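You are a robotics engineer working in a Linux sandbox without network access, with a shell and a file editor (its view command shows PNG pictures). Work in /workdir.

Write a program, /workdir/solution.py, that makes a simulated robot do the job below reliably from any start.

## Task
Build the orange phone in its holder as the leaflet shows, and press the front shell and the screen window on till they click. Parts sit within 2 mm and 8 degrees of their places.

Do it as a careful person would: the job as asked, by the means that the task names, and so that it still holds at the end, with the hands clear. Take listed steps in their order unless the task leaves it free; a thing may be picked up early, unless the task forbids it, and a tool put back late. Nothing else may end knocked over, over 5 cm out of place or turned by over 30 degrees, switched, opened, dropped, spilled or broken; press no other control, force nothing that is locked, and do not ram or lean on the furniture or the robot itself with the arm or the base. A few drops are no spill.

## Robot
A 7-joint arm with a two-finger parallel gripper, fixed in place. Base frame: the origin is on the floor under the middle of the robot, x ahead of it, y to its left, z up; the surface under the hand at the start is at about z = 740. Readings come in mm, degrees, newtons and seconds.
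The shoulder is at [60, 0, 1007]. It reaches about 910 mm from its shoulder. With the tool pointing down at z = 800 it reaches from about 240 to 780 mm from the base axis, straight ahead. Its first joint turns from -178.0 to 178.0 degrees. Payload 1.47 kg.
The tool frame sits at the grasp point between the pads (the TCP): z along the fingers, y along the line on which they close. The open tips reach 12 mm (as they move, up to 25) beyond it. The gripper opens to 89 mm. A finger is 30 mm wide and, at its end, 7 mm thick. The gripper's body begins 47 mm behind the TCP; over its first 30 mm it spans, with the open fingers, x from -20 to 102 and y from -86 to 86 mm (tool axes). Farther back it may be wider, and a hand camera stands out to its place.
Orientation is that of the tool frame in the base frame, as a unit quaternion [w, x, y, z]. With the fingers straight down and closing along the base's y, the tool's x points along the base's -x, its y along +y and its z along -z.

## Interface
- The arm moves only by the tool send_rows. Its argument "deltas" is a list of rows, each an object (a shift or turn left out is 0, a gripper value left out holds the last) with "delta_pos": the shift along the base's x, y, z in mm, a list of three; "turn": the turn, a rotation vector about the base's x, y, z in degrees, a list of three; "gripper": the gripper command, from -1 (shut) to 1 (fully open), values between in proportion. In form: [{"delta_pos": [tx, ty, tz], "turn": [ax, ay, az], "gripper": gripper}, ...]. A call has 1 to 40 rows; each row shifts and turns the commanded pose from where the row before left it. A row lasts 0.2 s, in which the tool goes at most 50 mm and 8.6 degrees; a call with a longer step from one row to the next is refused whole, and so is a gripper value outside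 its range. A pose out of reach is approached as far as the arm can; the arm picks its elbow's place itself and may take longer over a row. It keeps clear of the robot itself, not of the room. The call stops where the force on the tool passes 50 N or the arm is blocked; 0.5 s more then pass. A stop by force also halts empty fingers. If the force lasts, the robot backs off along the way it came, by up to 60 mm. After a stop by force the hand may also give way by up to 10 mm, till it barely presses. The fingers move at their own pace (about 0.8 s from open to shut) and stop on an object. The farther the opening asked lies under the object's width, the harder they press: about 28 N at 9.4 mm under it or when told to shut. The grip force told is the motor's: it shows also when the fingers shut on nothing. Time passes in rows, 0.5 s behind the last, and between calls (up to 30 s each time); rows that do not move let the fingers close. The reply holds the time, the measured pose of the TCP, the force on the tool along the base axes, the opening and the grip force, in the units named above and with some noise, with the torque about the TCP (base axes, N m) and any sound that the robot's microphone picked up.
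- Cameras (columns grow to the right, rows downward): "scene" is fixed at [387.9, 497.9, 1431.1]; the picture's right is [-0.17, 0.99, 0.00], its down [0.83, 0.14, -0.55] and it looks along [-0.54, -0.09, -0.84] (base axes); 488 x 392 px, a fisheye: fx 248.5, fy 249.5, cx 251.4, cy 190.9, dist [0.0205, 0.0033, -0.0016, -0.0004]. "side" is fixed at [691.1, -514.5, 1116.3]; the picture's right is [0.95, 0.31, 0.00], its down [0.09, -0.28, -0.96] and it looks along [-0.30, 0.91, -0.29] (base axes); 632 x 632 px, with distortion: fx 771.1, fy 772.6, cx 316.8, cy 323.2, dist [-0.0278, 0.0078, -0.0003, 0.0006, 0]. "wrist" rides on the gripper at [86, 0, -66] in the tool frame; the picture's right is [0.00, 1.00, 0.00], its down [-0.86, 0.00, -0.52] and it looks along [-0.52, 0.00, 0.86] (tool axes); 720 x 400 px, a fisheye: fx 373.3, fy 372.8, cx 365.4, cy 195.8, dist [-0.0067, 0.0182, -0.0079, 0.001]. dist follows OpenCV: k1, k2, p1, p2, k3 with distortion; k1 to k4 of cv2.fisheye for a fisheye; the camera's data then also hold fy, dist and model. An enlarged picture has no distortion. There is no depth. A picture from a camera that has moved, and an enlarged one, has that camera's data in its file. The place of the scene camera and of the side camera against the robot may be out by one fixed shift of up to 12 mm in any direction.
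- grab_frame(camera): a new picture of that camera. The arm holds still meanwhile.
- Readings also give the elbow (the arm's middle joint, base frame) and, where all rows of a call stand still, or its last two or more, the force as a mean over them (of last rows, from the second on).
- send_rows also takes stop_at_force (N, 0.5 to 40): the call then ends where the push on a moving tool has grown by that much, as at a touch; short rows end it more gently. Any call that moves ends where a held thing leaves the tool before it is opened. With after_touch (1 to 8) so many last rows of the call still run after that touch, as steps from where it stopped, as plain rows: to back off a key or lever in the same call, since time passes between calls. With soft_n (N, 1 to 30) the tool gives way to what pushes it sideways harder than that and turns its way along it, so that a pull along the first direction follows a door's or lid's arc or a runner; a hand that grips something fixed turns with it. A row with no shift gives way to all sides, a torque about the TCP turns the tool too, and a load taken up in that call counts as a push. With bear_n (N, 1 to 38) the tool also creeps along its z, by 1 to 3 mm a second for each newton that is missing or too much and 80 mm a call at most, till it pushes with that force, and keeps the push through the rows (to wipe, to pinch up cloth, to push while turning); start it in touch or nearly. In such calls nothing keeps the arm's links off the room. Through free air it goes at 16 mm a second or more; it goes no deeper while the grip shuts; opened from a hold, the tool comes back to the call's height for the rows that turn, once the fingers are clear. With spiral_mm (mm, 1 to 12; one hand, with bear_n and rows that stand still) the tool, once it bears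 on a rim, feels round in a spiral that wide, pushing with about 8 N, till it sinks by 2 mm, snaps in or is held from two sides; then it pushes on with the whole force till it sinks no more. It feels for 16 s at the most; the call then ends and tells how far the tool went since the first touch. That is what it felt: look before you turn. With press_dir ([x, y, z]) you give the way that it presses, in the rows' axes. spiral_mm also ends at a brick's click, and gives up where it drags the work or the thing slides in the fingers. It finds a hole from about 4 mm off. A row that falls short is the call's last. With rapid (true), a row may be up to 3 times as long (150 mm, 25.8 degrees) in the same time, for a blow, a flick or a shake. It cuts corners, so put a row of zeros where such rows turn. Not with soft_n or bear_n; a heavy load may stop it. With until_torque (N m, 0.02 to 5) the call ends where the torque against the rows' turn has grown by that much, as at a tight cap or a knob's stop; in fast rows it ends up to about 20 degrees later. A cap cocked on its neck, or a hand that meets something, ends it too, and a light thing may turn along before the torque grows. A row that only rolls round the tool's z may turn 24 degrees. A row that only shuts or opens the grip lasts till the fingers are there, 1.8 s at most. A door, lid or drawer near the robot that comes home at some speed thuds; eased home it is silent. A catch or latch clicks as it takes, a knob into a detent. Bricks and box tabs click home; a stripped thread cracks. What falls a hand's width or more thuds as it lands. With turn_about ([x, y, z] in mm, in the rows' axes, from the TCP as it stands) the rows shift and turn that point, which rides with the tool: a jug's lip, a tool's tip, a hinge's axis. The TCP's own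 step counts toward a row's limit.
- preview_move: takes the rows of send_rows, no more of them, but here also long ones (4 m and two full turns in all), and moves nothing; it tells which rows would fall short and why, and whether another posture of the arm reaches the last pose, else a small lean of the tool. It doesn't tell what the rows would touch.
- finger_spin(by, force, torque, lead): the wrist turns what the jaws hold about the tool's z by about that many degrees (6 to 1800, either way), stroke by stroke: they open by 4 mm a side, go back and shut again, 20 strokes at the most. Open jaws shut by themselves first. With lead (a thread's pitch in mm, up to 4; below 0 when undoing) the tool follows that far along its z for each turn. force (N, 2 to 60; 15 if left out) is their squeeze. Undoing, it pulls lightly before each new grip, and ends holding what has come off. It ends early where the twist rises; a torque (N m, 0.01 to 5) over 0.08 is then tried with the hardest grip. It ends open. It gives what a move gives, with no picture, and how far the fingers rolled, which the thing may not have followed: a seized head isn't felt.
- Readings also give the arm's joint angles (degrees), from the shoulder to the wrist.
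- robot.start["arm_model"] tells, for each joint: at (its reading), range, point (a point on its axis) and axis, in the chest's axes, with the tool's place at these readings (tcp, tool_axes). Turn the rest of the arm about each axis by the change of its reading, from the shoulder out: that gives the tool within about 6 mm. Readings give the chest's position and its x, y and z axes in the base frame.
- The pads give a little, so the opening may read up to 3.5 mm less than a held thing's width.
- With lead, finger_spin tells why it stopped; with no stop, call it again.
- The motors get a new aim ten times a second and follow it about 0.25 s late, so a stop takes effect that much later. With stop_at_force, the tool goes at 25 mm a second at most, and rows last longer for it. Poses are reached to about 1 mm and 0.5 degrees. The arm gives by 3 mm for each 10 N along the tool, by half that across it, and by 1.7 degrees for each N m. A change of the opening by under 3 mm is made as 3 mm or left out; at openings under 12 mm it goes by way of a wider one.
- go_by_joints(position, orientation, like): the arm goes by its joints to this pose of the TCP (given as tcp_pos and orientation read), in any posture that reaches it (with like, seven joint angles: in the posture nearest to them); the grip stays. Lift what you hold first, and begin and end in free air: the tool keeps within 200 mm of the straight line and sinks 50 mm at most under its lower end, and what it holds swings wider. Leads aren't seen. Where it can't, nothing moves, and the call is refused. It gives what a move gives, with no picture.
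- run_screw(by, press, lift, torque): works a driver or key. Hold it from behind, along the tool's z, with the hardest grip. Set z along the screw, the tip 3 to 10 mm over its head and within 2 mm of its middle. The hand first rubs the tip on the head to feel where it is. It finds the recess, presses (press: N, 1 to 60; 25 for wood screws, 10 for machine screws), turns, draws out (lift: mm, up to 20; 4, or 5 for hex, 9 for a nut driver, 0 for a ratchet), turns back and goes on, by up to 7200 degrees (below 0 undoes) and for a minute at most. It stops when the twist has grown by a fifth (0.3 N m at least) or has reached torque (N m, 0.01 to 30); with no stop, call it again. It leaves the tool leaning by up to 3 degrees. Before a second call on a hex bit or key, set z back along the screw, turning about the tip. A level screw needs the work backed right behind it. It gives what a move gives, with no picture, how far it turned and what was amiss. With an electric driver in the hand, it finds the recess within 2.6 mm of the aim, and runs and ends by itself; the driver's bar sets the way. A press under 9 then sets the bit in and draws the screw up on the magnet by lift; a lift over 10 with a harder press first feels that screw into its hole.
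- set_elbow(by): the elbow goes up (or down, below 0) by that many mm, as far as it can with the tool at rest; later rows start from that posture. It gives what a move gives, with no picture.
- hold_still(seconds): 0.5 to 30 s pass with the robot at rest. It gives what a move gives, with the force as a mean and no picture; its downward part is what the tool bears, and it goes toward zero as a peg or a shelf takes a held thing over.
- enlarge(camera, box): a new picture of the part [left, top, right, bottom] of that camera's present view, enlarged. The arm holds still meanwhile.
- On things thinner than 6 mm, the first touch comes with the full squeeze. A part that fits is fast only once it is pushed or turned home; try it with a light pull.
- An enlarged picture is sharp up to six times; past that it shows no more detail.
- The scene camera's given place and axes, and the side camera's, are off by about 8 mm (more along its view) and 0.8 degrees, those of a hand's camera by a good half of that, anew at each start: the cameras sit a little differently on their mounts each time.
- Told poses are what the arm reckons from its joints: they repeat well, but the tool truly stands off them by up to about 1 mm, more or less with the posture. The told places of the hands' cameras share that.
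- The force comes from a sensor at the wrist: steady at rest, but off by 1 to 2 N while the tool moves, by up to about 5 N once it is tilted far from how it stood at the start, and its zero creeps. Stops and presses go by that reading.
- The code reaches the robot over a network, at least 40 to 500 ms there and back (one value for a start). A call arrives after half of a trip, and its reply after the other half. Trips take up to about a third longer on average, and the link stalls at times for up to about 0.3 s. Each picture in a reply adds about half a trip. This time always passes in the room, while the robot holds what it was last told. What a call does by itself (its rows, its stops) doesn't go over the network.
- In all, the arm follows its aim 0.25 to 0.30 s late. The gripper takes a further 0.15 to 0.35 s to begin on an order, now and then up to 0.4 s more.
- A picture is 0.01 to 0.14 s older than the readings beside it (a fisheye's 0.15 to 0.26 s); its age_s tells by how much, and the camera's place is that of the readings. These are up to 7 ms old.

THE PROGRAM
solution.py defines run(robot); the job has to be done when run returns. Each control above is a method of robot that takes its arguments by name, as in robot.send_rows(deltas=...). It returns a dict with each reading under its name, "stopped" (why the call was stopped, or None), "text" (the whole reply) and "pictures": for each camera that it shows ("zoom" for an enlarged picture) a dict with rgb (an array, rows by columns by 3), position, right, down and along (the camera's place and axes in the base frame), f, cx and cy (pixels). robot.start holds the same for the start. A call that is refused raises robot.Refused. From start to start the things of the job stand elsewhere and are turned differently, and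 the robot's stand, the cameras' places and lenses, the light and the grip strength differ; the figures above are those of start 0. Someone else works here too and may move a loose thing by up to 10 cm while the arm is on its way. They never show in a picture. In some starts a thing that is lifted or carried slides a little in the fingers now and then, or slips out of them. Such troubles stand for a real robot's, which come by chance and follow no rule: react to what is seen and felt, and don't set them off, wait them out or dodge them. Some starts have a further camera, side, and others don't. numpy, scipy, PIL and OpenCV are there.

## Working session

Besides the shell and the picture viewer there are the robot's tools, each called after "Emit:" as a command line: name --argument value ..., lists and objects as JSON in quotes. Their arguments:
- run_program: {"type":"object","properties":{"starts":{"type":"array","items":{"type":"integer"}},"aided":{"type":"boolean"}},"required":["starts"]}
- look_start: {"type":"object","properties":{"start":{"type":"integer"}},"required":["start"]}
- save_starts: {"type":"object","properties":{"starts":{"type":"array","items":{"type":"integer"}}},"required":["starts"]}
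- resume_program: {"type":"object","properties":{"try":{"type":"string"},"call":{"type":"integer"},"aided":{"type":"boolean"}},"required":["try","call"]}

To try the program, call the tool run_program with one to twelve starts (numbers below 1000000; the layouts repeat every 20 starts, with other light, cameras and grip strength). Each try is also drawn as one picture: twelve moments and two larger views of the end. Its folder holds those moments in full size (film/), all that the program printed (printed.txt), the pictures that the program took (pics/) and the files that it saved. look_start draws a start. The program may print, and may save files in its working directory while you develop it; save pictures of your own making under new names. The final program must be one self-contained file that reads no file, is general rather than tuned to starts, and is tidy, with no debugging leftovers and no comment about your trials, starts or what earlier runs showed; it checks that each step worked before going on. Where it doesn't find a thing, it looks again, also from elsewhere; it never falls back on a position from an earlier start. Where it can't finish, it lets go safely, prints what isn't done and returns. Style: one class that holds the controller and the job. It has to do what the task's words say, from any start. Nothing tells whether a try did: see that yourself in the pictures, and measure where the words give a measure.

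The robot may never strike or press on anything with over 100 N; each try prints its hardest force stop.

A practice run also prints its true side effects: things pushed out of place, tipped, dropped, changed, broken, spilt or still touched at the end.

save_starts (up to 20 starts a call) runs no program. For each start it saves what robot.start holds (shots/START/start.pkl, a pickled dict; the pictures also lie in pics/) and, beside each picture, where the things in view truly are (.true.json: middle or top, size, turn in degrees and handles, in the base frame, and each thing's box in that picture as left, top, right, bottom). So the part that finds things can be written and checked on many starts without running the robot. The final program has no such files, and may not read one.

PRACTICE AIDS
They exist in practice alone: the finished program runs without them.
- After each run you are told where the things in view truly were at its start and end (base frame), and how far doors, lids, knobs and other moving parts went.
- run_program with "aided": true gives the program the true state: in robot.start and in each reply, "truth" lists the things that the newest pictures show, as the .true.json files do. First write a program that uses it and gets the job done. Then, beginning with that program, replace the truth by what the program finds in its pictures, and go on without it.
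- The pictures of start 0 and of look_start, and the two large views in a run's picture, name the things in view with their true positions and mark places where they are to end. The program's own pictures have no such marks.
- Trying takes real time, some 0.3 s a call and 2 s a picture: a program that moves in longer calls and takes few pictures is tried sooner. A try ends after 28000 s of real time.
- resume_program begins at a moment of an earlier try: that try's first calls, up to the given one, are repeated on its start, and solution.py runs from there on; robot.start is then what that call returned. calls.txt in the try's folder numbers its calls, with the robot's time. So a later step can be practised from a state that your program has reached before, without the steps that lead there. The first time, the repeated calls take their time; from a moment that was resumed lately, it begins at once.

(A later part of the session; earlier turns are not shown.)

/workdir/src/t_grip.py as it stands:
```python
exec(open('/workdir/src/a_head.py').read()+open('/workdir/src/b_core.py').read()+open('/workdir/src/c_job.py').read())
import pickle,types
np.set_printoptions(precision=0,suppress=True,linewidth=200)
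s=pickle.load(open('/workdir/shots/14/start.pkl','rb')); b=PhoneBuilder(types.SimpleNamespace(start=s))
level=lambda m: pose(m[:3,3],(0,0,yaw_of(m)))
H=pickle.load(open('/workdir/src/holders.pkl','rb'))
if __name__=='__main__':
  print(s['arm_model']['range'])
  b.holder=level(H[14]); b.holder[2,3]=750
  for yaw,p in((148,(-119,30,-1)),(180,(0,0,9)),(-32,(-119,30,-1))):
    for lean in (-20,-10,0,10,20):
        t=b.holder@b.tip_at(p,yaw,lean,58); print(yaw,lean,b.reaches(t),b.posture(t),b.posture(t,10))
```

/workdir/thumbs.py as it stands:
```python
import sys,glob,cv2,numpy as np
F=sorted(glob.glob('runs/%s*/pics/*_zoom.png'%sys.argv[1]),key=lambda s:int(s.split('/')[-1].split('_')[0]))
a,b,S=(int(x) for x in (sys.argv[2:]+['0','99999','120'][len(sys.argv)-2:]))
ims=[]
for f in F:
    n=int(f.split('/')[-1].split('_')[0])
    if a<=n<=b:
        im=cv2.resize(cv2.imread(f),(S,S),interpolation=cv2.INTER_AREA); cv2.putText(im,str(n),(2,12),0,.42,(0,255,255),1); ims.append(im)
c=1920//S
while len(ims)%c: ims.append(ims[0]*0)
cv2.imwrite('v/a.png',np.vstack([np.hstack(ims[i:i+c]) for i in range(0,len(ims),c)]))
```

Emit:
run_program --starts '[1292,1293,1294,1295,1296,1297,1298,1299,1302,1303,1304,1311]'

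```text
start 1292: the program ran to its end; ended at 1233 s after 629 calls; force stops 0; side effects: none; picture: runs/042_start1292/film.png
truly, at the start (base frame, mm): rear housing middle [426.0, 519.0, 752.0], turned -46.0 degrees; phone cell middle [676.0, 304.0, 756.0], turned -47.0 degrees; ringer middle [720.0, 263.0, 756.0], turned -47.0 degrees; vibrator motor middle [583.0, 211.0, 756.0], turned -47.0 degrees; rear camera middle [624.0, 167.0, 756.0], turned -47.0 degrees; torch diode middle [547.0, 176.0, 756.0], turned -47.0 degrees; torch diode middle [588.0, 133.0, 756.0], turned -47.0 degrees; earphone connector middle [662.0, 121.0, 756.0], turned -47.0 degrees; aerial strip middle [640.0, 232.0, 756.0], turned -47.0 degrees; charging connector middle [628.0, 88.0, 756.0], turned -47.0 degrees; mouthpiece capsule middle [510.0, 142.0, 756.0], turned -47.0 degrees; main board middle [739.0, 191.0, 754.0], turned -47.0 degrees; phone screen middle [336.0, 431.0, 755.0], turned -46.0 degrees; earpiece middle [551.0, 98.0, 755.0], turned -47.0 degrees; call key strip middle [347.0, 314.0, 757.0], turned -46.0 degrees; number pad middle [281.0, 377.0, 757.0], turned -46.0 degrees
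truly, at the end (base frame, mm): rear housing middle [533.0, 335.0, 756.0], turned -45.0 degrees; phone cell middle [523.0, 325.0, 755.0], turned -45.0 degrees; ringer middle [544.0, 364.0, 755.0], turned -45.0 degrees; vibrator motor middle [564.0, 343.0, 755.0], turned -45.0 degrees; rear camera middle [568.0, 367.0, 755.0], turned -45.0 degrees; torch diode middle [567.0, 386.0, 755.0], turned -45.0 degrees; torch diode middle [583.0, 370.0, 755.0], turned -45.0 degrees; earphone connector middle [553.0, 383.0, 755.0], turned -45.0 degrees; aerial strip middle [498.0, 301.0, 755.0], turned -45.0 degrees; charging connector middle [486.0, 298.0, 755.0], turned -46.0 degrees; mouthpiece capsule middle [498.0, 285.0, 755.0], turned -46.0 degrees; main board middle [533.0, 336.0, 760.0], turned -45.0 degrees; phone screen middle [549.0, 353.0, 762.0], turned -45.0 degrees; earpiece middle [574.0, 377.0, 762.0], turned -45.0 degrees; call key strip middle [523.0, 325.0, 763.0], turned -45.0 degrees; number pad middle [502.0, 305.0, 763.0], turned -45.0 degrees

start 1293: the program ran to its end; ended at 946 s after 406 calls; force stops 0; side effects: none; picture: runs/042_start1293/film.png
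truly, at the start (base frame, mm): rear housing middle [444.0, 416.0, 752.0], turned -43.0 degrees; phone cell middle [700.0, 212.0, 756.0], turned -45.0 degrees; ringer middle [745.0, 172.0, 756.0], turned -45.0 degrees; vibrator motor middle [609.0, 116.0, 756.0], turned -45.0 degrees; rear camera middle [652.0, 73.0, 756.0], turned -45.0 degrees; torch diode middle [574.0, 80.0, 756.0], turned -45.0 degrees; torch diode middle [616.0, 38.0, 756.0], turned -45.0 degrees; earphone connector middle [691.0, 28.0, 756.0], turned -45.0 degrees; aerial strip middle [666.0, 138.0, 756.0], turned -45.0 degrees; charging connector middle [657.0, -6.0, 756.0], turned -45.0 degrees; mouthpiece capsule middle [539.0, 45.0, 756.0], turned -45.0 degrees; main board middle [766.0, 100.0, 754.0], turned -45.0 degrees; phone screen middle [359.0, 324.0, 755.0], turned -43.0 degrees; earpiece middle [581.0, 3.0, 755.0], turned -45.0 degrees; call key strip middle [376.0, 207.0, 757.0], turned -43.0 degrees; number pad middle [306.0, 267.0, 757.0], turned -43.0 degrees
truly, at the end (base frame, mm): rear housing middle [568.0, 229.0, 756.0], turned -45.0 degrees; phone cell middle [558.0, 220.0, 755.0], turned -45.0 degrees; ringer middle [579.0, 258.0, 755.0], turned -30.0 degrees; vibrator motor middle [598.0, 237.0, 755.0], turned -45.0 degrees; rear camera middle [603.0, 261.0, 755.0], turned -45.0 degrees; torch diode middle [547.0, 431.0, 743.0], turned -68.0 degrees; torch diode middle [617.0, 38.0, 756.0], turned -46.0 degrees; earphone connector middle [588.0, 277.0, 755.0], turned -45.0 degrees; aerial strip middle [666.0, 139.0, 756.0], turned -45.0 degrees; charging connector middle [657.0, -6.0, 756.0], turned -45.0 degrees; mouthpiece capsule middle [539.0, 45.0, 756.0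], turned -45.0 degrees; main board middle [766.0, 100.0, 754.0], turned -45.0 degrees; phone screen middle [359.0, 324.0, 755.0], turned -43.0 degrees; earpiece middle [581.0, 3.0, 755.0], turned -45.0 degrees; call key strip middle [376.0, 207.0, 757.0], turned -43.0 degrees; number pad middle [306.0, 267.0, 757.0], turned -43.0 degrees
The ringer did not reach its seat; looking for it.
The left diode did not reach its seat; looking for it.
Not fitted: left diode, right diode, mouthpiece, charging connector, aerial, board, earpiece, screen, number pad, call keys, shell, window

start 1294: the program ran to its end; ended at 1247 s after 638 calls; force stops 0; side effects: none; picture: runs/042_start1294/film.png
truly, at the start (base frame, mm): rear housing middle [435.0, 418.0, 752.0], turned -44.0 degrees; phone cell middle [700.0, 215.0, 756.0], turned -50.0 degrees; ringer middle [742.0, 172.0, 756.0], turned -50.0 degrees; vibrator motor middle [601.0, 128.0, 756.0], turned -50.0 degrees; rear camera middle [640.0, 82.0, 756.0], turned -50.0 degrees; torch diode middle [563.0, 96.0, 756.0], turned -50.0 degrees; torch diode middle [601.0, 50.0, 756.0], turned -50.0 degrees; earphone connector middle [675.0, 33.0, 756.0], turned -50.0 degrees; aerial strip middle [660.0, 145.0, 756.0], turned -50.0 degrees; charging connector middle [638.0, 2.0, 756.0], turned -50.0 degrees; mouthpiece capsule middle [524.0, 64.0, 756.0], turned -50.0 degrees; main board middle [756.0, 98.0, 754.0], turned -50.0 degrees; phone screen middle [347.0, 328.0, 755.0], turned -44.0 degrees; earpiece middle [563.0, 18.0, 755.0], turned -50.0 degrees; call key strip middle [362.0, 210.0, 757.0], turned -44.0 degrees; number pad middle [294.0, 272.0, 757.0], turned -44.0 degrees
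truly, at the end (base frame, mm): rear housing middle [568.0, 229.0, 756.0], turned -45.0 degrees; phone cell middle [558.0, 219.0, 755.0], turned -45.0 degrees; ringer middle [579.0, 258.0, 755.0], turned -46.0 degrees; vibrator motor middle [599.0, 237.0, 755.0], turned -46.0 degrees; rear camera middle [603.0, 261.0, 755.0], turned -45.0 degrees; torch diode middle [603.0, 279.0, 755.0], turned -46.0 degrees; torch diode middle [618.0, 263.0, 755.0], turned -45.0 degrees; earphone connector middle [588.0, 276.0, 755.0], turned -45.0 degrees; aerial strip middle [533.0, 194.0, 755.0], turned -45.0 degrees; charging connector middle [521.0, 192.0, 755.0], turned -45.0 degrees; mouthpiece capsule middle [533.0, 178.0, 755.0], turned -46.0 degrees; main board middle [568.0, 229.0, 760.0], turned -45.0 degrees; phone screen middle [585.0, 247.0, 762.0], turned -45.0 degrees; earpiece middle [609.0, 270.0, 762.0], turned -45.0 degrees; call key strip middle [558.0, 219.0, 763.0], turned -45.0 degrees; number pad middle [537.0, 198.0, 763.0], turned -45.0 degrees

start 1295: the program ran to its end; ended at 1428 s after 659 calls; force stops 0; side effects: none; picture: runs/042_start1295/film.png
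truly, at the start (base frame, mm): rear housing middle [453.0, 339.0, 752.0], turned -51.0 degrees; phone cell middle [705.0, 136.0, 756.0], turned -46.0 degrees; ringer middle [750.0, 96.0, 756.0], turned -46.0 degrees; vibrator motor middle [614.0, 41.0, 756.0], turned -46.0 degrees; rear camera middle [656.0, -2.0, 756.0], turned -46.0 degrees; torch diode middle [578.0, 6.0, 756.0], turned -46.0 degrees; torch diode middle [620.0, -37.0, 756.0], turned -46.0 degrees; earphone connector middle [695.0, -48.0, 756.0], turned -46.0 degrees; aerial strip middle [671.0, 63.0, 756.0], turned -46.0 degrees; charging connector middle [661.0, -81.0, 756.0], turned -46.0 degrees; mouthpiece capsule middle [542.0, -29.0, 756.0], turned -46.0 degrees; main board middle [771.0, 24.0, 754.0], turned -46.0 degrees; phone screen middle [355.0, 260.0, 755.0], turned -51.0 degrees; earpiece middle [584.0, -72.0, 755.0], turned -46.0 degrees; call key strip middle [355.0, 142.0, 757.0], turned -51.0 degrees; number pad middle [295.0, 212.0, 757.0], turned -51.0 degrees
truly, at the end (base frame, mm): rear housing middle [569.0, 158.0, 756.0], turned -45.0 degrees; phone cell middle [559.0, 148.0, 755.0], turned -45.0 degrees; ringer middle [580.0, 186.0, 755.0], turned -46.0 degrees; vibrator motor middle [599.0, 166.0, 755.0], turned -45.0 degrees; rear camera middle [604.0, 190.0, 755.0], turned -45.0 degrees; torch diode middle [618.0, 192.0, 755.0], turned -45.0 degrees; torch diode middle [603.0, 208.0, 755.0], turned -45.0 degrees; earphone connector middle [589.0, 205.0, 755.0], turned -45.0 degrees; aerial strip middle [534.0, 123.0, 755.0], turned -44.0 degrees; charging connector middle [521.0, 120.0, 755.0], turned -45.0 degrees; mouthpiece capsule middle [534.0, 107.0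, 755.0], turned -46.0 degrees; main board middle [569.0, 158.0, 760.0], turned -45.0 degrees; phone screen middle [586.0, 175.0, 762.0], turned -45.0 degrees; earpiece middle [610.0, 199.0, 762.0], turned -45.0 degrees; call key strip middle [559.0, 148.0, 763.0], turned -45.0 degrees; number pad middle [539.0, 127.0, 763.0], turned -45.0 degrees

start 1296: the program ran to its end; ended at 1301 s after 627 calls; force stops 0; side effects: none; picture: runs/042_start1296/film.png
truly, at the start (base frame, mm): rear housing middle [399.0, 525.0, 752.0], turned -44.0 degrees; phone cell middle [676.0, 307.0, 756.0], turned -43.0 degrees; ringer middle [722.0, 269.0, 756.0], turned -43.0 degrees; vibrator motor middle [588.0, 209.0, 756.0], turned -43.0 degrees; rear camera middle [631.0, 167.0, 756.0], turned -43.0 degrees; torch diode middle [553.0, 172.0, 756.0], turned -43.0 degrees; torch diode middle [597.0, 131.0, 756.0], turned -43.0 degrees; earphone connector middle [672.0, 123.0, 756.0], turned -43.0 degrees; aerial strip middle [644.0, 233.0, 756.0], turned -43.0 degrees; charging connector middle [639.0, 88.0, 756.0], turned -43.0 degrees; mouthpiece capsule middle [519.0, 136.0, 756.0], turned -43.0 degrees; main board middle [745.0, 197.0, 754.0], turned -43.0 degrees; phone screen middle [311.0, 434.0, 755.0], turned -44.0 degrees; earpiece middle [563.0, 95.0, 755.0], turned -43.0 degrees; call key strip middle [326.0, 317.0, 757.0], turned -44.0 degrees; number pad middle [258.0, 379.0, 757.0], turned -44.0 degrees
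truly, at the end (base frame, mm): rear housing middle [533.0, 335.0, 756.0], turned -45.0 degrees; phone cell middle [523.0, 325.0, 755.0], turned -45.0 degrees; ringer middle [545.0, 363.0, 755.0], turned -48.0 degrees; vibrator motor middle [564.0, 343.0, 755.0], turned -45.0 degrees; rear camera middle [568.0, 366.0, 755.0], turned -45.0 degrees; torch diode middle [583.0, 369.0, 755.0], turned -45.0 degrees; torch diode middle [568.0, 385.0, 755.0], turned -44.0 degrees; earphone connector middle [554.0, 382.0, 755.0], turned -45.0 degrees; aerial strip middle [498.0, 300.0, 755.0], turned -45.0 degrees; charging connector middle [486.0, 297.0, 755.0], turned -45.0 degrees; mouthpiece capsule middle [499.0, 285.0, 755.0], turned -45.0 degrees; main board middle [533.0, 335.0, 760.0], turned -45.0 degrees; phone screen middle [550.0, 352.0, 762.0], turned -45.0 degrees; earpiece middle [575.0, 377.0, 762.0], turned -45.0 degrees; call key strip middle [523.0, 325.0, 763.0], turned -45.0 degrees; number pad middle [502.0, 305.0, 763.0], turned -45.0 degrees

start 1297: the program ran to its end; ended at 1449 s after 656 calls; force stops 0; side effects: none; picture: runs/042_start1297/film.png
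truly, at the start (base frame, mm): rear housing middle [424.0, 383.0, 752.0], turned -45.0 degrees; phone cell middle [681.0, 169.0, 756.0], turned -47.0 degrees; ringer middle [724.0, 128.0, 756.0], turned -47.0 degrees; vibrator motor middle [587.0, 77.0, 756.0], turned -47.0 degrees; rear camera middle [628.0, 33.0, 756.0], turned -47.0 degrees; torch diode middle [550.0, 43.0, 756.0], turned -47.0 degrees; torch diode middle [591.0, -1.0, 756.0], turned -47.0 degrees; earphone connector middle [666.0, -14.0, 756.0], turned -47.0 degrees; aerial strip middle [644.0, 97.0, 756.0], turned -47.0 degrees; charging connector middle [630.0, -47.0, 756.0], turned -47.0 degrees; mouthpiece capsule middle [514.0, 8.0, 756.0], turned -47.0 degrees; main board middle [743.0, 55.0, 754.0], turned -47.0 degrees; phone screen middle [334.0, 293.0, 755.0], turned -45.0 degrees; earpiece middle [554.0, -35.0, 755.0], turned -47.0 degrees; call key strip middle [347.0, 176.0, 757.0], turned -45.0 degrees; number pad middle [280.0, 239.0, 757.0], turned -45.0 degrees
truly, at the end (base frame, mm): rear housing middle [533.0, 193.0, 756.0], turned -45.0 degrees; phone cell middle [523.0, 183.0, 755.0], turned -45.0 degrees; ringer middle [545.0, 222.0, 755.0], turned -46.0 degrees; vibrator motor middle [564.0, 201.0, 755.0], turned -45.0 degrees; rear camera middle [568.0, 225.0, 755.0], turned -45.0 degrees; torch diode middle [567.0, 244.0, 755.0], turned -45.0 degrees; torch diode middle [583.0, 228.0, 755.0], turned -45.0 degrees; earphone connector middle [553.0, 240.0, 755.0], turned -45.0 degrees; aerial strip middle [499.0, 159.0, 755.0], turned -44.0 degrees; charging connector middle [486.0, 156.0, 755.0], turned -45.0 degrees; mouthpiece capsule middle [498.0, 143.0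, 755.0], turned -45.0 degrees; main board middle [533.0, 194.0, 760.0], turned -45.0 degrees; phone screen middle [550.0, 210.0, 762.0], turned -45.0 degrees; earpiece middle [574.0, 235.0, 762.0], turned -45.0 degrees; call key strip middle [523.0, 183.0, 763.0], turned -45.0 degrees; number pad middle [502.0, 163.0, 763.0], turned -45.0 degrees

start 1298: the program ran to its end; ended at 1227 s after 640 calls; force stops 0; side effects: none; picture: runs/042_start1298/film.png
truly, at the start (base frame, mm): rear housing middle [338.0, 509.0, 752.0], turned -44.0 degrees; phone cell middle [594.0, 325.0, 756.0], turned -44.0 degrees; ringer middle [640.0, 287.0, 756.0], turned -44.0 degrees; vibrator motor middle [505.0, 227.0, 756.0], turned -44.0 degrees; rear camera middle [549.0, 186.0, 756.0], turned -44.0 degrees; torch diode middle [471.0, 191.0, 756.0], turned -44.0 degrees; torch diode middle [514.0, 150.0, 756.0], turned -44.0 degrees; earphone connector middle [589.0, 141.0, 756.0], turned -44.0 degrees; aerial strip middle [561.0, 251.0, 756.0], turned -44.0 degrees; charging connector middle [556.0, 107.0, 756.0], turned -44.0 degrees; mouthpiece capsule middle [436.0, 155.0, 756.0], turned -44.0 degrees; main board middle [663.0, 215.0, 754.0], turned -44.0 degrees; phone screen middle [251.0, 418.0, 755.0], turned -44.0 degrees; earpiece middle [479.0, 114.0, 755.0], turned -44.0 degrees; call key strip middle [266.0, 301.0, 757.0], turned -44.0 degrees; number pad middle [198.0, 363.0, 757.0], turned -44.0 degrees
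truly, at the end (base frame, mm): rear housing middle [462.0, 335.0, 756.0], turned -45.0 degrees; phone cell middle [453.0, 325.0, 755.0], turned -46.0 degrees; ringer middle [474.0, 363.0, 755.0], turned -47.0 degrees; vibrator motor middle [493.0, 343.0, 755.0], turned -45.0 degrees; rear camera middle [497.0, 367.0, 755.0], turned -45.0 degrees; torch diode middle [513.0, 369.0, 755.0], turned -45.0 degrees; torch diode middle [498.0, 385.0, 755.0], turned -45.0 degrees; earphone connector middle [483.0, 382.0, 755.0], turned -45.0 degrees; aerial strip middle [428.0, 300.0, 755.0], turned -45.0 degrees; charging connector middle [415.0, 297.0, 755.0], turned -45.0 degrees; mouthpiece capsule middle [428.0, 284.0, 755.0], turned -48.0 degrees; main board middle [463.0, 335.0, 760.0], turned -45.0 degrees; phone screen middle [480.0, 352.0, 762.0], turned -45.0 degrees; earpiece middle [505.0, 376.0, 762.0], turned -45.0 degrees; call key strip middle [453.0, 325.0, 763.0], turned -45.0 degrees; number pad middle [432.0, 304.0, 763.0], turned -45.0 degrees

start 1299: the program ran to its end; ended at 2104 s after 856 calls; force stops 0; side effects: none; picture: runs/042_start1299/film.png
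truly, at the start (base frame, mm): rear housing middle [303.0, 496.0, 752.0], turned -44.0 degrees; phone cell middle [563.0, 270.0, 756.0], turned -45.0 degrees; ringer middle [608.0, 230.0, 756.0], turned -45.0 degrees; vibrator motor middle [472.0, 174.0, 756.0], turned -45.0 degrees; rear camera middle [515.0, 131.0, 756.0], turned -45.0 degrees; torch diode middle [437.0, 138.0, 756.0], turned -45.0 degrees; torch diode middle [479.0, 96.0, 756.0], turned -45.0 degrees; earphone connector middle [554.0, 86.0, 756.0], turned -45.0 degrees; aerial strip middle [529.0, 196.0, 756.0], turned -45.0 degrees; charging connector middle [520.0, 52.0, 756.0], turned -45.0 degrees; mouthpiece capsule middle [402.0, 103.0, 756.0], turned -45.0 degrees; main board middle [629.0, 158.0, 754.0], turned -45.0 degrees; phone screen middle [216.0, 404.0, 755.0], turned -44.0 degrees; earpiece middle [444.0, 61.0, 755.0], turned -45.0 degrees; call key strip middle [232.0, 287.0, 757.0], turned -44.0 degrees; number pad middle [163.0, 349.0, 757.0], turned -44.0 degrees
truly, at the end (base frame, mm): rear housing middle [427.0, 299.0, 756.0], turned -45.0 degrees; phone cell middle [417.0, 289.0, 755.0], turned -45.0 degrees; ringer middle [438.0, 327.0, 755.0], turned -46.0 degrees; vibrator motor middle [458.0, 307.0, 755.0], turned -45.0 degrees; rear camera middle [462.0, 331.0, 755.0], turned -45.0 degrees; torch diode middle [462.0, 349.0, 755.0], turned -45.0 degrees; torch diode middle [477.0, 334.0, 755.0], turned -44.0 degrees; earphone connector middle [448.0, 346.0, 755.0], turned -45.0 degrees; aerial strip middle [392.0, 265.0, 755.0], turned -45.0 degrees; charging connector middle [380.0, 261.0, 755.0], turned -45.0 degrees; mouthpiece capsule middle [392.0, 249.0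, 755.0], turned -44.0 degrees; main board middle [427.0, 299.0, 760.0], turned -45.0 degrees; phone screen middle [444.0, 316.0, 762.0], turned -45.0 degrees; earpiece middle [469.0, 340.0, 762.0], turned -45.0 degrees; call key strip middle [417.0, 289.0, 763.0], turned -45.0 degrees; number pad middle [396.0, 268.0, 763.0], turned -45.0 degrees
The earphone connector did not reach its seat; looking for it.
The aerial did not reach its seat; looking for it.

start 1302: the program ran to its end; ended at 1292 s after 653 calls; force stops 0; side effects: none; picture: runs/042_start1302/film.png
truly, at the start (base frame, mm): rear housing middle [361.0, 400.0, 752.0], turned -30.0 degrees; phone cell middle [623.0, 213.0, 756.0], turned -42.0 degrees; ringer middle [670.0, 176.0, 756.0], turned -42.0 degrees; vibrator motor middle [537.0, 113.0, 756.0], turned -42.0 degrees; rear camera middle [581.0, 73.0, 756.0], turned -42.0 degrees; torch diode middle [503.0, 76.0, 756.0], turned -42.0 degrees; torch diode middle [547.0, 36.0, 756.0], turned -42.0 degrees; earphone connector middle [622.0, 29.0, 756.0], turned -42.0 degrees; aerial strip middle [592.0, 138.0, 756.0], turned -42.0 degrees; charging connector middle [590.0, -6.0, 756.0], turned -42.0 degrees; mouthpiece capsule middle [469.0, 39.0, 756.0], turned -42.0 degrees; main board middle [694.0, 105.0, 754.0], turned -42.0 degrees; phone screen middle [296.0, 307.0, 755.0], turned -41.0 degrees; earpiece middle [513.0, -1.0, 755.0], turned -42.0 degrees; call key strip middle [317.0, 190.0, 757.0], turned -41.0 degrees; number pad middle [245.0, 248.0, 757.0], turned -41.0 degrees
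truly, at the end (base frame, mm): rear housing middle [497.0, 229.0, 756.0], turned -45.0 degrees; phone cell middle [487.0, 219.0, 755.0], turned -45.0 degrees; ringer middle [508.0, 258.0, 755.0], turned -46.0 degrees; vibrator motor middle [528.0, 237.0, 755.0], turned -45.0 degrees; rear camera middle [532.0, 260.0, 755.0], turned -45.0 degrees; torch diode middle [547.0, 263.0, 755.0], turned -45.0 degrees; torch diode middle [532.0, 279.0, 755.0], turned -45.0 degrees; earphone connector middle [517.0, 276.0, 755.0], turned -45.0 degrees; aerial strip middle [463.0, 194.0, 755.0], turned -45.0 degrees; charging connector middle [450.0, 191.0, 755.0], turned -45.0 degrees; mouthpiece capsule middle [463.0, 179.0, 755.0], turned -45.0 degrees; main board middle [497.0, 229.0, 760.0], turned -45.0 degrees; phone screen middle [514.0, 246.0, 762.0], turned -45.0 degrees; earpiece middle [539.0, 270.0, 762.0], turned -45.0 degrees; call key strip middle [487.0, 219.0, 763.0], turned -45.0 degrees; number pad middle [466.0, 199.0, 763.0], turned -45.0 degrees

start 1303: the program ran to its end; ended at 1498 s after 647 calls; force stops 0; side effects: none; picture: runs/042_start1303/film.png
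truly, at the start (base frame, mm): rear housing middle [519.0, 483.0, 752.0], turned -45.0 degrees; phone cell middle [769.0, 294.0, 756.0], turned -47.0 degrees; ringer middle [813.0, 253.0, 756.0], turned -47.0 degrees; vibrator motor middle [676.0, 200.0, 756.0], turned -47.0 degrees; rear camera middle [717.0, 157.0, 756.0], turned -47.0 degrees; torch diode middle [640.0, 166.0, 756.0], turned -47.0 degrees; torch diode middle [681.0, 122.0, 756.0], turned -47.0 degrees; earphone connector middle [756.0, 110.0, 756.0], turned -47.0 degrees; aerial strip middle [733.0, 221.0, 756.0], turned -47.0 degrees; charging connector middle [721.0, 77.0, 756.0], turned -47.0 degrees; mouthpiece capsule middle [604.0, 131.0, 756.0], turned -47.0 degrees; main board middle [833.0, 180.0, 754.0], turned -47.0 degrees; phone screen middle [430.0, 393.0, 755.0], turned -45.0 degrees; earpiece middle [645.0, 88.0, 755.0], turned -47.0 degrees; call key strip middle [444.0, 276.0, 757.0], turned -45.0 degrees; number pad middle [376.0, 338.0, 757.0], turned -45.0 degrees
truly, at the end (base frame, mm): rear housing middle [639.0, 299.0, 756.0], turned -45.0 degrees; phone cell middle [629.0, 289.0, 755.0], turned -45.0 degrees; ringer middle [650.0, 328.0, 755.0], turned -43.0 degrees; vibrator motor middle [669.0, 307.0, 755.0], turned -44.0 degrees; rear camera middle [674.0, 332.0, 755.0], turned -45.0 degrees; torch diode middle [674.0, 349.0, 755.0], turned -45.0 degrees; torch diode middle [689.0, 334.0, 755.0], turned -45.0 degrees; earphone connector middle [659.0, 346.0, 755.0], turned -45.0 degrees; aerial strip middle [604.0, 265.0, 755.0], turned -45.0 degrees; charging connector middle [592.0, 261.0, 755.0], turned -44.0 degrees; mouthpiece capsule middle [604.0,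 249.0, 755.0], turned -41.0 degrees; main board middle [639.0, 299.0, 760.0], turned -45.0 degrees; phone screen middle [655.0, 316.0, 762.0], turned -45.0 degrees; earpiece middle [679.0, 341.0, 762.0], turned -45.0 degrees; call key strip middle [628.0, 289.0, 763.0], turned -45.0 degrees; number pad middle [608.0, 268.0, 763.0], turned -45.0 degrees

start 1304: the program ran to its end; ended at 1370 s after 652 calls; force stops 0; side effects: none; picture: runs/042_start1304/film.png
truly, at the start (base frame, mm): rear housing middle [514.0, 128.0, 752.0], turned -92.0 degrees; phone cell middle [538.0, -200.0, 756.0], turned -85.0 degrees; ringer middle [548.0, -259.0, 756.0], turned -85.0 degrees; vibrator motor middle [407.0, -216.0, 756.0], turned -85.0 degrees; rear camera middle [413.0, -275.0, 756.0], turned -85.0 degrees; torch diode middle [357.0, -220.0, 756.0], turned -85.0 degrees; torch diode middle [363.0, -280.0, 756.0], turned -85.0 degrees; earphone connector middle [414.0, -335.0, 756.0], turned -85.0 degrees; aerial strip middle [465.0, -235.0, 756.0], turned -85.0 degrees; charging connector middle [366.0, -340.0, 756.0], turned -85.0 degrees; mouthpiece capsule middle [308.0, -224.0, 756.0], turned -85.0 degrees; main board middle [518.0, -328.0, 754.0], turned -85.0 degrees; phone screen middle [388.0, 132.0, 755.0], turned -92.0 degrees; earpiece middle [313.0, -284.0, 755.0], turned -85.0 degrees; call key strip middle [311.0, 43.0, 757.0], turned -92.0 degrees; number pad middle [311.0, 135.0, 757.0], turned -92.0 degrees
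truly, at the end (base frame, mm): rear housing middle [464.0, -90.0, 756.0], turned -90.0 degrees; phone cell middle [449.0, -90.0, 755.0], turned -90.0 degrees; ringer middle [491.0, -77.0, 755.0], turned -92.0 degrees; vibrator motor middle [491.0, -105.0, 755.0], turned -90.0 degrees; rear camera middle [511.0, -92.0, 755.0], turned -90.0 degrees; torch diode middle [523.0, -101.0, 755.0], turned -90.0 degrees; torch diode middle [523.0, -79.0, 755.0], turned -90.0 degrees; earphone connector middle [511.0, -71.0, 755.0], turned -90.0 degrees; aerial strip middle [415.0, -90.0, 755.0], turned -90.0 degrees; charging connector middle [403.0, -83.0, 755.0], turned -90.0 degrees; mouthpiece capsule middle [404.0, -100.0, 755.0], turned -90.0 degrees; main board middle [463.0, -90.0, 760.0], turned -90.0 degrees; phone screen middle [487.0, -90.0, 762.0], turned -90.0 degrees; earpiece middle [522.0, -90.0, 762.0], turned -90.0 degrees; call key strip middle [449.0, -90.0, 763.0], turned -90.0 degrees; number pad middle [420.0, -90.0, 763.0], turned -90.0 degrees

start 1311: the program ran to its end; ended at 1410 s after 648 calls; force stops 0; side effects: none; picture: runs/042_start1311/film.png
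truly, at the start (base frame, mm): rear housing middle [384.0, 409.0, 752.0], turned -46.0 degrees; phone cell middle [629.0, 217.0, 756.0], turned -42.0 degrees; ringer middle [676.0, 180.0, 756.0], turned -42.0 degrees; vibrator motor middle [543.0, 117.0, 756.0], turned -42.0 degrees; rear camera middle [588.0, 77.0, 756.0], turned -42.0 degrees; torch diode middle [510.0, 80.0, 756.0], turned -42.0 degrees; torch diode middle [554.0, 40.0, 756.0], turned -42.0 degrees; earphone connector middle [629.0, 33.0, 756.0], turned -42.0 degrees; aerial strip middle [599.0, 142.0, 756.0], turned -42.0 degrees; charging connector middle [597.0, -2.0, 756.0], turned -42.0 degrees; mouthpiece capsule middle [476.0, 43.0, 756.0], turned -42.0 degrees; main board middle [701.0, 109.0, 754.0], turned -42.0 degrees; phone screen middle [294.0, 321.0, 755.0], turned -46.0 degrees; earpiece middle [520.0, 3.0, 755.0], turned -42.0 degrees; call key strip middle [305.0, 203.0, 757.0], turned -46.0 degrees; number pad middle [239.0, 267.0, 757.0], turned -46.0 degrees
truly, at the end (base frame, mm): rear housing middle [497.0, 229.0, 756.0], turned -45.0 degrees; phone cell middle [487.0, 219.0, 755.0], turned -45.0 degrees; ringer middle [509.0, 257.0, 755.0], turned -46.0 degrees; vibrator motor middle [527.0, 237.0, 755.0], turned -45.0 degrees; rear camera middle [532.0, 261.0, 755.0], turned -45.0 degrees; torch diode middle [548.0, 264.0, 755.0], turned -45.0 degrees; torch diode middle [532.0, 279.0, 755.0], turned -46.0 degrees; earphone connector middle [517.0, 276.0, 755.0], turned -46.0 degrees; aerial strip middle [463.0, 194.0, 755.0], turned -44.0 degrees; charging connector middle [450.0, 192.0, 755.0], turned -46.0 degrees; mouthpiece capsule middle [463.0, 179.0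, 755.0], turned -42.0 degrees; main board middle [497.0, 229.0, 760.0], turned -45.0 degrees; phone screen middle [514.0, 246.0, 762.0], turned -45.0 degrees; earpiece middle [538.0, 271.0, 762.0], turned -45.0 degrees; call key strip middle [487.0, 219.0, 763.0], turned -45.0 degrees; number pad middle [466.0, 198.0, 763.0], turned -45.0 degrees
```

```bash
cd /workdir; cp solution.py src/final_042.py; ls runs/042_start1293/pics | grep -c zoom.png; python thumbs.py 042_start1293 290 999 240; tail -130 runs/042_start1293/calls.txt | awk '{printf "%s:%s:%s ", $1,$2,substr($4,1,1)}'
```

```text
111
277:606.8:s 278:610.0:s 279:611.8:s 280:616.3:s 281:616.4:e 282:621.4:s 283:621.6:e 284:624.7:s 285:624.9:e 286:626.5:s 287:627.7:s 288:634.0:s 289:636.6:s 290:638.1:s 291:639.9:s 292:641.4:s 293:642.5:s 294:644.1:g 295:650.0:s 296:650.2:e 297:653.6:s 298:653.8:e 299:657.9:s 300:658.0:e 301:661.7:s 302:661.8:e 303:668.2:s 304:668.4:e 305:669.7:s 306:671.2:g 307:674.5:s 308:674.6:e 309:677.9:s 310:678.1:e 311:682.1:s 312:682.3:e 313:686.2:s 314:687.6:g 315:692.9:s 316:694.0:s 317:695.5:g 318:698.4:s 319:705.5:s 320:707.4:s 321:709.3:s 322:710.6:s 323:713.7:s 324:722.3:s 325:728.0:s 326:735.3:s 327:737.2:s 328:738.7:s 329:739.6:s 330:746.9:s 331:747.1:e 332:749.3:s 333:753.0:g 334:756.3:s 335:756.5:e 336:760.9:s 337:761.1:e 338:767.9:s 339:768.0:e 340:771.8:s 341:771.9:e 342:778.4:s 343:778.5:e 344:782.4:s 345:782.6:e 346:786.0:s 347:786.2:e 348:790.1:s 349:790.3:e 350:797.7:s 351:797.9:e 352:804.2:s 353:804.4:e 354:808.3:s 355:808.5:e 356:811.7:s 357:811.9:e 358:815.5:s 359:815.7:e 360:826.5:s 361:827.9:g 362:831.3:s 363:831.4:e 364:835.1:s 365:835.3:e 366:838.9:s 367:839.0:e 368:849.2:s 369:849.3:e 370:852.9:s 371:853.1:e 372:856.7:s 373:856.9:e 374:867.0:s 375:867.2:e 376:874.7:s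 377:874.9:e 378:876.1:s 379:877.6:g 380:881.0:s 381:881.1:e 382:887.8:s 383:887.9:e 384:891.8:s 385:892.0:e 386:893.5:s 387:894.9:g 388:898.2:s 389:898.4:e 390:905.5:s 391:905.7:e 392:912.0:s 393:912.2:e 394:913.5:s 395:915.1:g 396:918.6:s 397:918.8:e 398:922.1:s 399:922.2:e 400:925.7:s 401:925.8:e 402:936.6:s 403:936.8:e 404:939.9:s 405:940.0:e 406:945.5:s 
```

View /workdir/v/a.png

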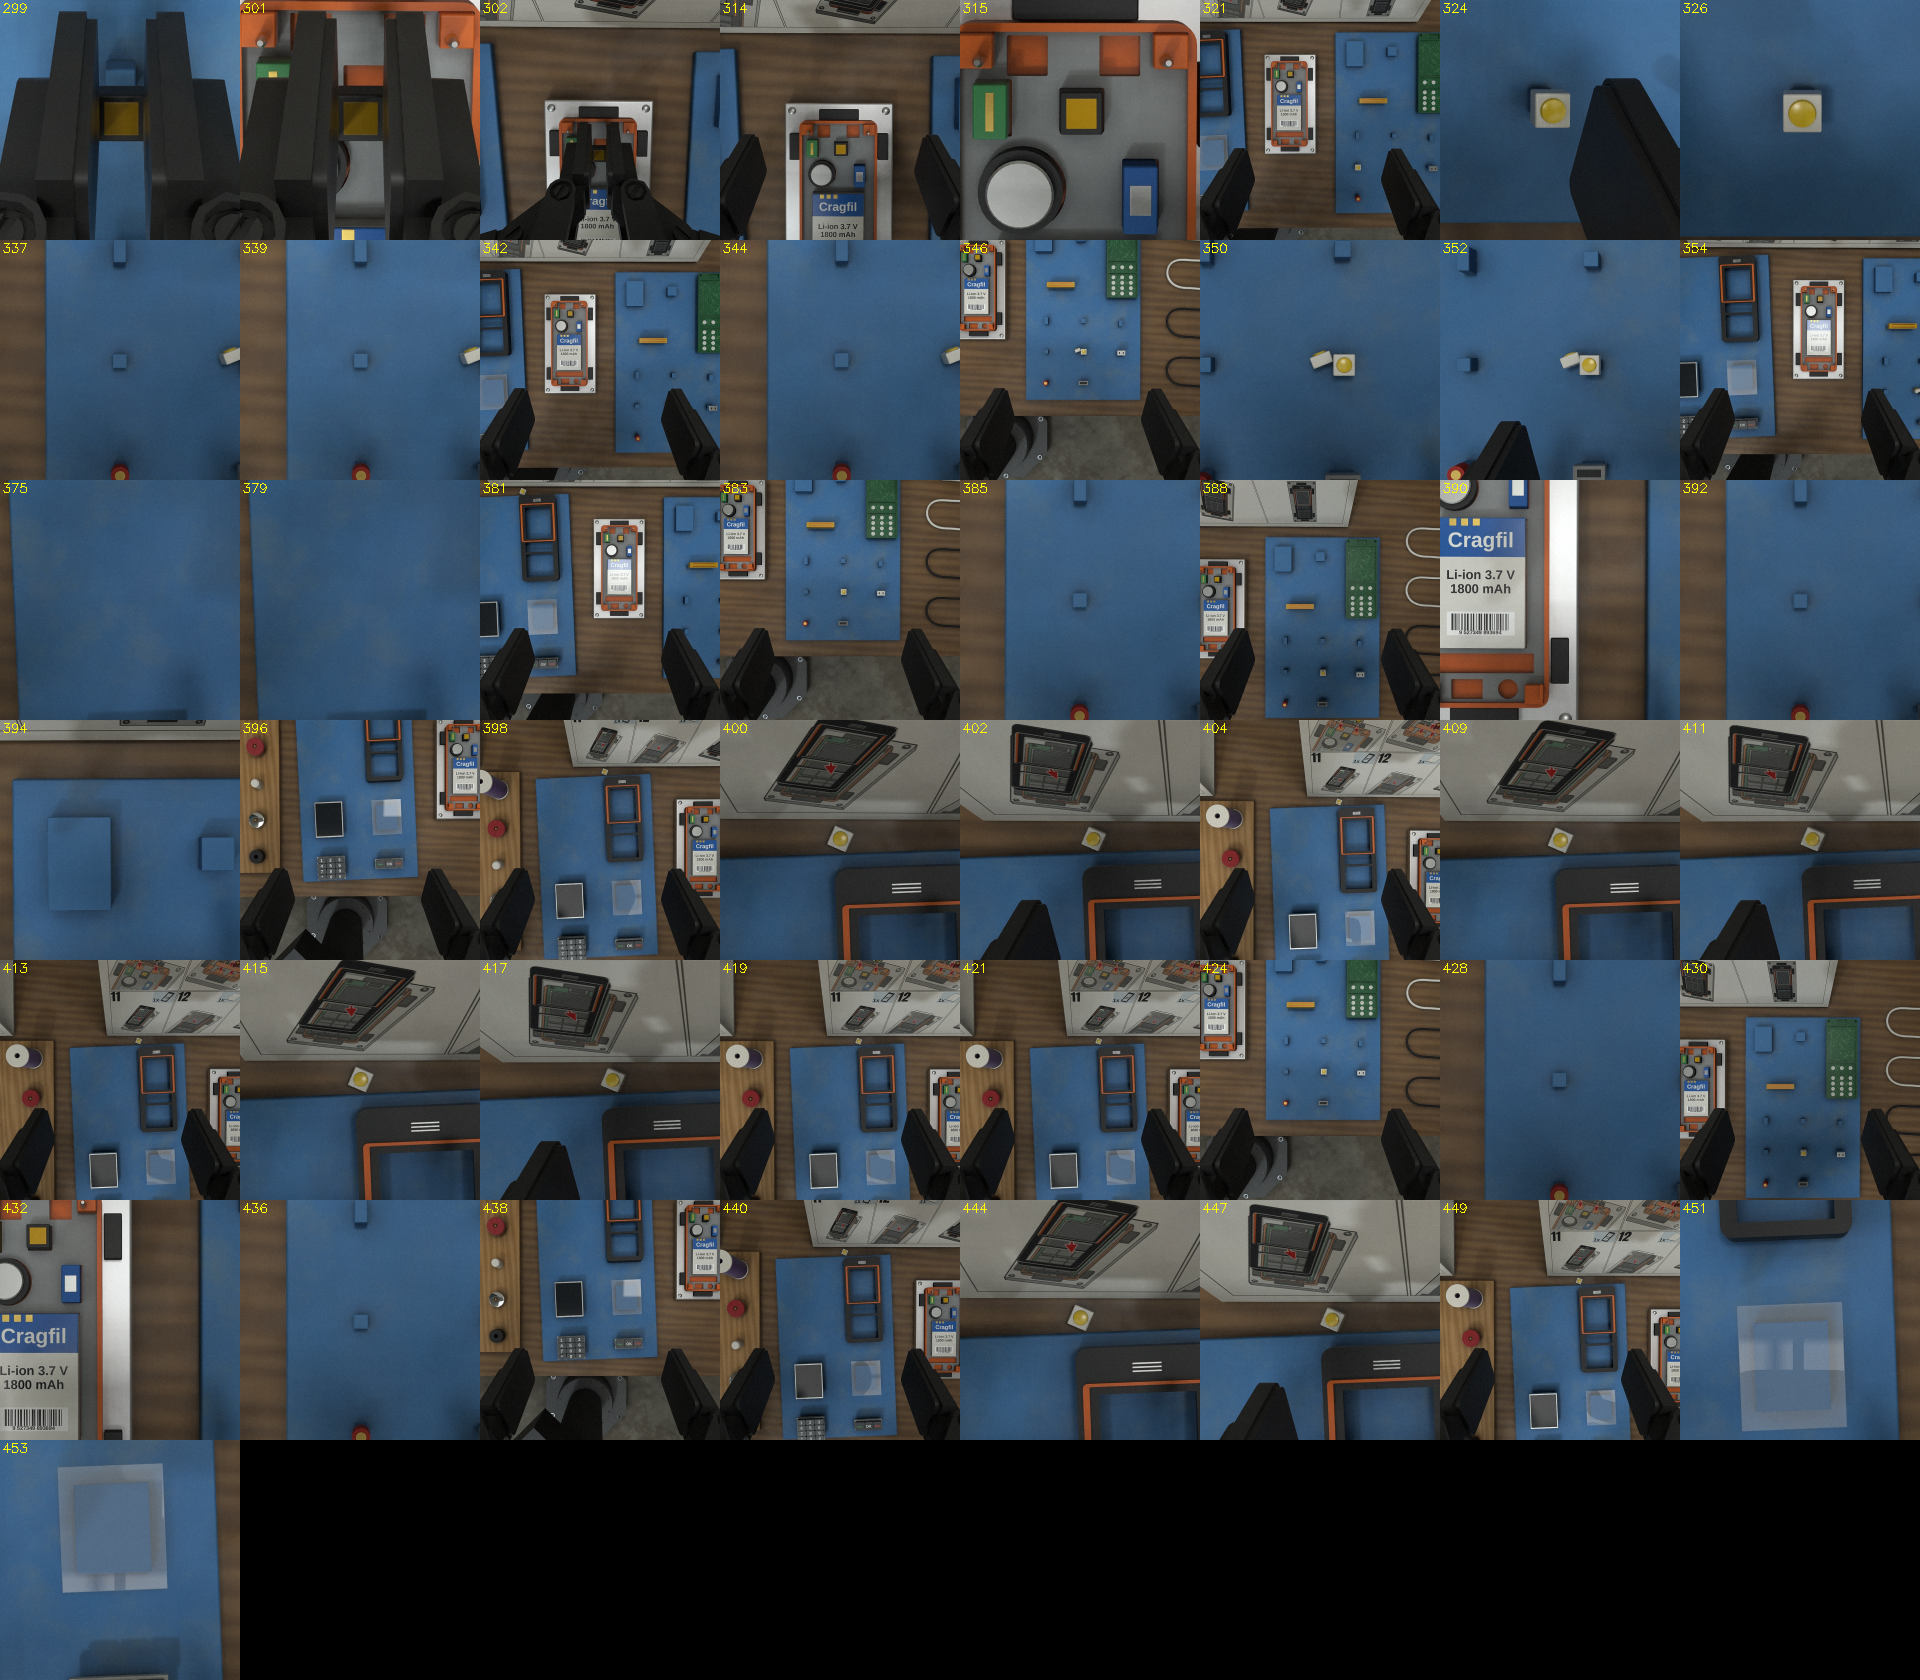

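```bash
cd /workdir; cat > /tmp/t.py <<'E'
import glob,re,numpy as np
rows=[]
for f in sorted(glob.glob('runs/0*/log.txt')):
    L=open(f).read().split('\n'); tossed=False; first=True
    for l in L:
        if l.startswith('ASSEMBLE'): tossed=False; first=True
        if l.startswith('TOSS'): tossed=True
        if l.startswith('RESCUE'):
            p=[float(x) for x in re.search(r'\[(.*?)\]',l)[1].split()]
            rows.append((f[5:18],tossed,first,re.search(r'\((.*?)\)',l)[1].replace("'",''),p)); first=False
print(len(rows))
print('real:',[(r[3],round(r[4][0]),round(r[4][1])) for r in rows if not r[1] and r[2]])
print('far:',[(r[0],r[1],r[2],r[3],round(r[4][0]),round(r[4][1])) for r in rows if r[4][1]>105 or r[4][1]<-170])
E
python /tmp/t.py; cat src/t_drag.py; cat t_slide.py | head -30
```

```text
866
real: [('right diode, top', -173, 81), ('ringer, back', 183, 82), ('earphone connector, top', -172, -46), ('left diode, top', -211, 16), ('left diode, top', -210, 16), ('right diode, top', -213, 27), ('call keys, top', -227, -5), ('call keys, top', -215, 10), ('call keys, top', -214, 8), ('call keys, top', -214, 9), ('call keys, top', -2, -3), ('cell, top', 98, 88), ('call keys, top', -196, 62), ('ringer, back', -6, 27), ('call keys, top', -116, -155), ('ringer, back', 60, 66), ('earphone connector, top', 247, -51), ('aerial, top', 146, 1), ('earpiece, top', 197, -151), ('window, top', 246, 39), ('ringer, top', 164, 94), ('ringer, top', -54, 26), ('board, top', -1, 0), ('board, top', -1, 0), ('board, top', 0, 0), ('cell, top', 105, 87), ('ringer, top', -215, 85), ('window, top', -1, 24), ('cell, top', 53, 34), ('earpiece, back', 54, -32), ('cell, top', 40, 24), ('earpiece, side', -126, -58), ('earpiece, end', -123, 104), ('charging connector, top', -179, -28), ('call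 keys, top', -190, 82), ('earpiece, top', 178, -160), ('ringer, top', -232, 58), ('ringer, top', -197, 69)]
far: [('027_start1027', True, True, 'camera, back', 62, 127), ('027_start1027', True, False, 'camera, back', 62, 127), ('027_start1027', True, False, 'camera, back', 62, 127), ('027_start1027', True, False, 'camera, back', 62, 127), ('027_start1027', True, False, 'camera, back', 62, 127), ('027_start1027', True, False, 'camera, back', 62, 127), ('027_start1027', True, False, 'camera, back', 62, 127), ('027_start1027', True, False, 'camera, back', 62, 127), ('027_start1027', True, False, 'camera, back', 62, 127), ('027_start1027', True, False, 'camera, back', 62, 127), ('027_start1027', True, False, 'camera, back', 62, 127), ('027_start1027', True, False, 'camera, back', 62, 127), ('027_start1027', True, False, 'camera, back', 62, 127), ('027_start1027', True, False, 'camera, back', 62, 127), ('027_start1027', True, False, 'camera, back', 62, 127), ('027_start1027', True, False, 'camera, back', 62, 127), ('027_start1027', True, False, 'camera, back', 62, 127), ('027_start1027', True, False, 'camera, back', 62, 127), ('027_start1027', True, False, 'camera, back', 62, 127), ('027_start1027', True, False, 'camera, back', 62, 127), ('028_start1050', True, True, 'ringer, top', 19, 124), ('028_start1050', True, False, 'ringer, top', 19, 124), ('028_start1050', True, False, 'ringer, top', 19, 124), ('028_start1050', True, False, 'ringer, top', 19, 124), ('028_start1050', True, False, 'ringer, top', 19, 124), ('028_start1050', True, False, 'ringer, top', 19, 124), ('028_start1050', True, False, 'ringer, top', 19, 124), ('028_start1050', True, False, 'ringer, top', 19, 124), ('028_start1050', True, False, 'ringer, top', 19, 124), ('028_start1050', True, False, 'ringer, top',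 19, 124), ('028_start1050', True, False, 'ringer, top', 19, 124), ('028_start1050', True, False, 'ringer, top', 19, 124), ('028_start1050', True, False, 'ringer, top', 19, 124), ('028_start1050', True, False, 'ringer, top', 19, 124), ('028_start1050', True, False, 'ringer, top', 19, 124), ('028_start1050', True, False, 'ringer, top', 19, 124), ('028_start1050', True, False, 'ringer, top', 19, 124), ('028_start1050', True, False, 'ringer, top', 19, 124), ('028_start1050', True, False, 'ringer, top', 19, 124), ('028_start1050', True, False, 'ringer, top', 19, 124), ('031_start1094', True, True, 'ringer, back', 168, 106)]
exec(open('/workdir/src/t_grip.py').read().split("if __name__")[0])
import time,glob
np.set_printoptions(precision=1,suppress=True)
run='027_start1032'; F=sorted(glob.glob('/workdir/runs/%s/state_*'%run),key=lambda f:int(f.split('_')[-1][:-4]))
st=pickle.load(open(F[3],'rb')); b.__dict__.update({k:v for k,v in st.items() if k in('holder','hand_eye','elbow_side','homes','loose','fitted')})
b.overviews=pickle.load(open('/workdir/runs/%s/survey_0.pkl'%run,'rb')); print(list(b.fitted))
def t(look,p,yaw):
    w=b.holder@pose(p,(0,0,yaw)); t=time.time(); f=any(b.free_grips(look,w,2))
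    S=list(islice(b.slides(look,w),2)); print(look,p,f,[s@b.holder[:3,:3] for s in S],'%.0fs'%(time.time()-t),flush=True)
for n in list(STEPS)[:-1]: b.loose.pop(n,None); b.fitted.setdefault(n,np.eye(4))
w=b.holder@pose((-5,10,17),(0,0,-12))
print({n:round(b.place(n)[2,3]-b.holder[2,3],1) for n in ('board','shell','screen')})
for g,ww,r in islice(b.free_grips(('window','top'),w,2),4): print(round(yaw_of(g)-90),round(np.degrees(np.arccos(-g[2,2]))),apply(inverse(b.holder)@w@g,[(-15,s*(ww/2+1),finger_reach(ww)) for s in(-1,1)]).ravel(),ww)
import sys,re,glob,numpy as np
exec(open('/workdir/src/a_head.py').read())
for run in sys.argv[1:]:
  for d in sorted(glob.glob('runs/'+run+'_start*')):
    cur=st=None; T=[]; n=0
    for l in open(d+'/log.txt'):
        l=l.strip(); m=re.match(r'(ASSEMBLE|INSPECT|PICK|INSERT|RELEASE|CHECK|SURVEY) (.*)',l)
        if m: st=m[1]; cur=m[2] if st!='SURVEY' else cur; T=[]; n=0; continue
        m=re.match(r'TRUE \[(.*?)\] yaw (\S+) tilt (\S+)',l)
        if m: T.append((np.array(m[1].split(),float),m[2],m[3])); continue
        m=re.match(r'fit#(\d+) (.*?) f=(\S+) d=\[(.*?)\] \[(.*?)\] at \[(.*?)\] \[(.*?)\]',l)
        if m and st=='INSERT' and m[2]==cur and T:
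            p=np.array(m[6].split(),float)+(0,0,{'housing':6.5,'board':1.5,'earpiece':2,'screen':2,'number pad':3.7,'call keys':3.7}.get(cur,3)); t=min(T,key=lambda t:np.linalg.norm(t[0]-p)); e=t[0]-p; dd=np.array(m[4].split(),float); n+=1
            tilt=np.hypot(*np.array(m[7].split(),float)[:2])
            if abs(e).max()>1.7 or abs(dd).max()>1.3 or abs(float(t[2])-tilt)>3: print(d[5:],cur,n,'#'+m[1],'f',m[3],'d',dd,'true-est',e.round(1),'tilt',t[2],round(tilt))
            T=[]
        elif m or re.match(r'\d+ send',l): T=[]
```

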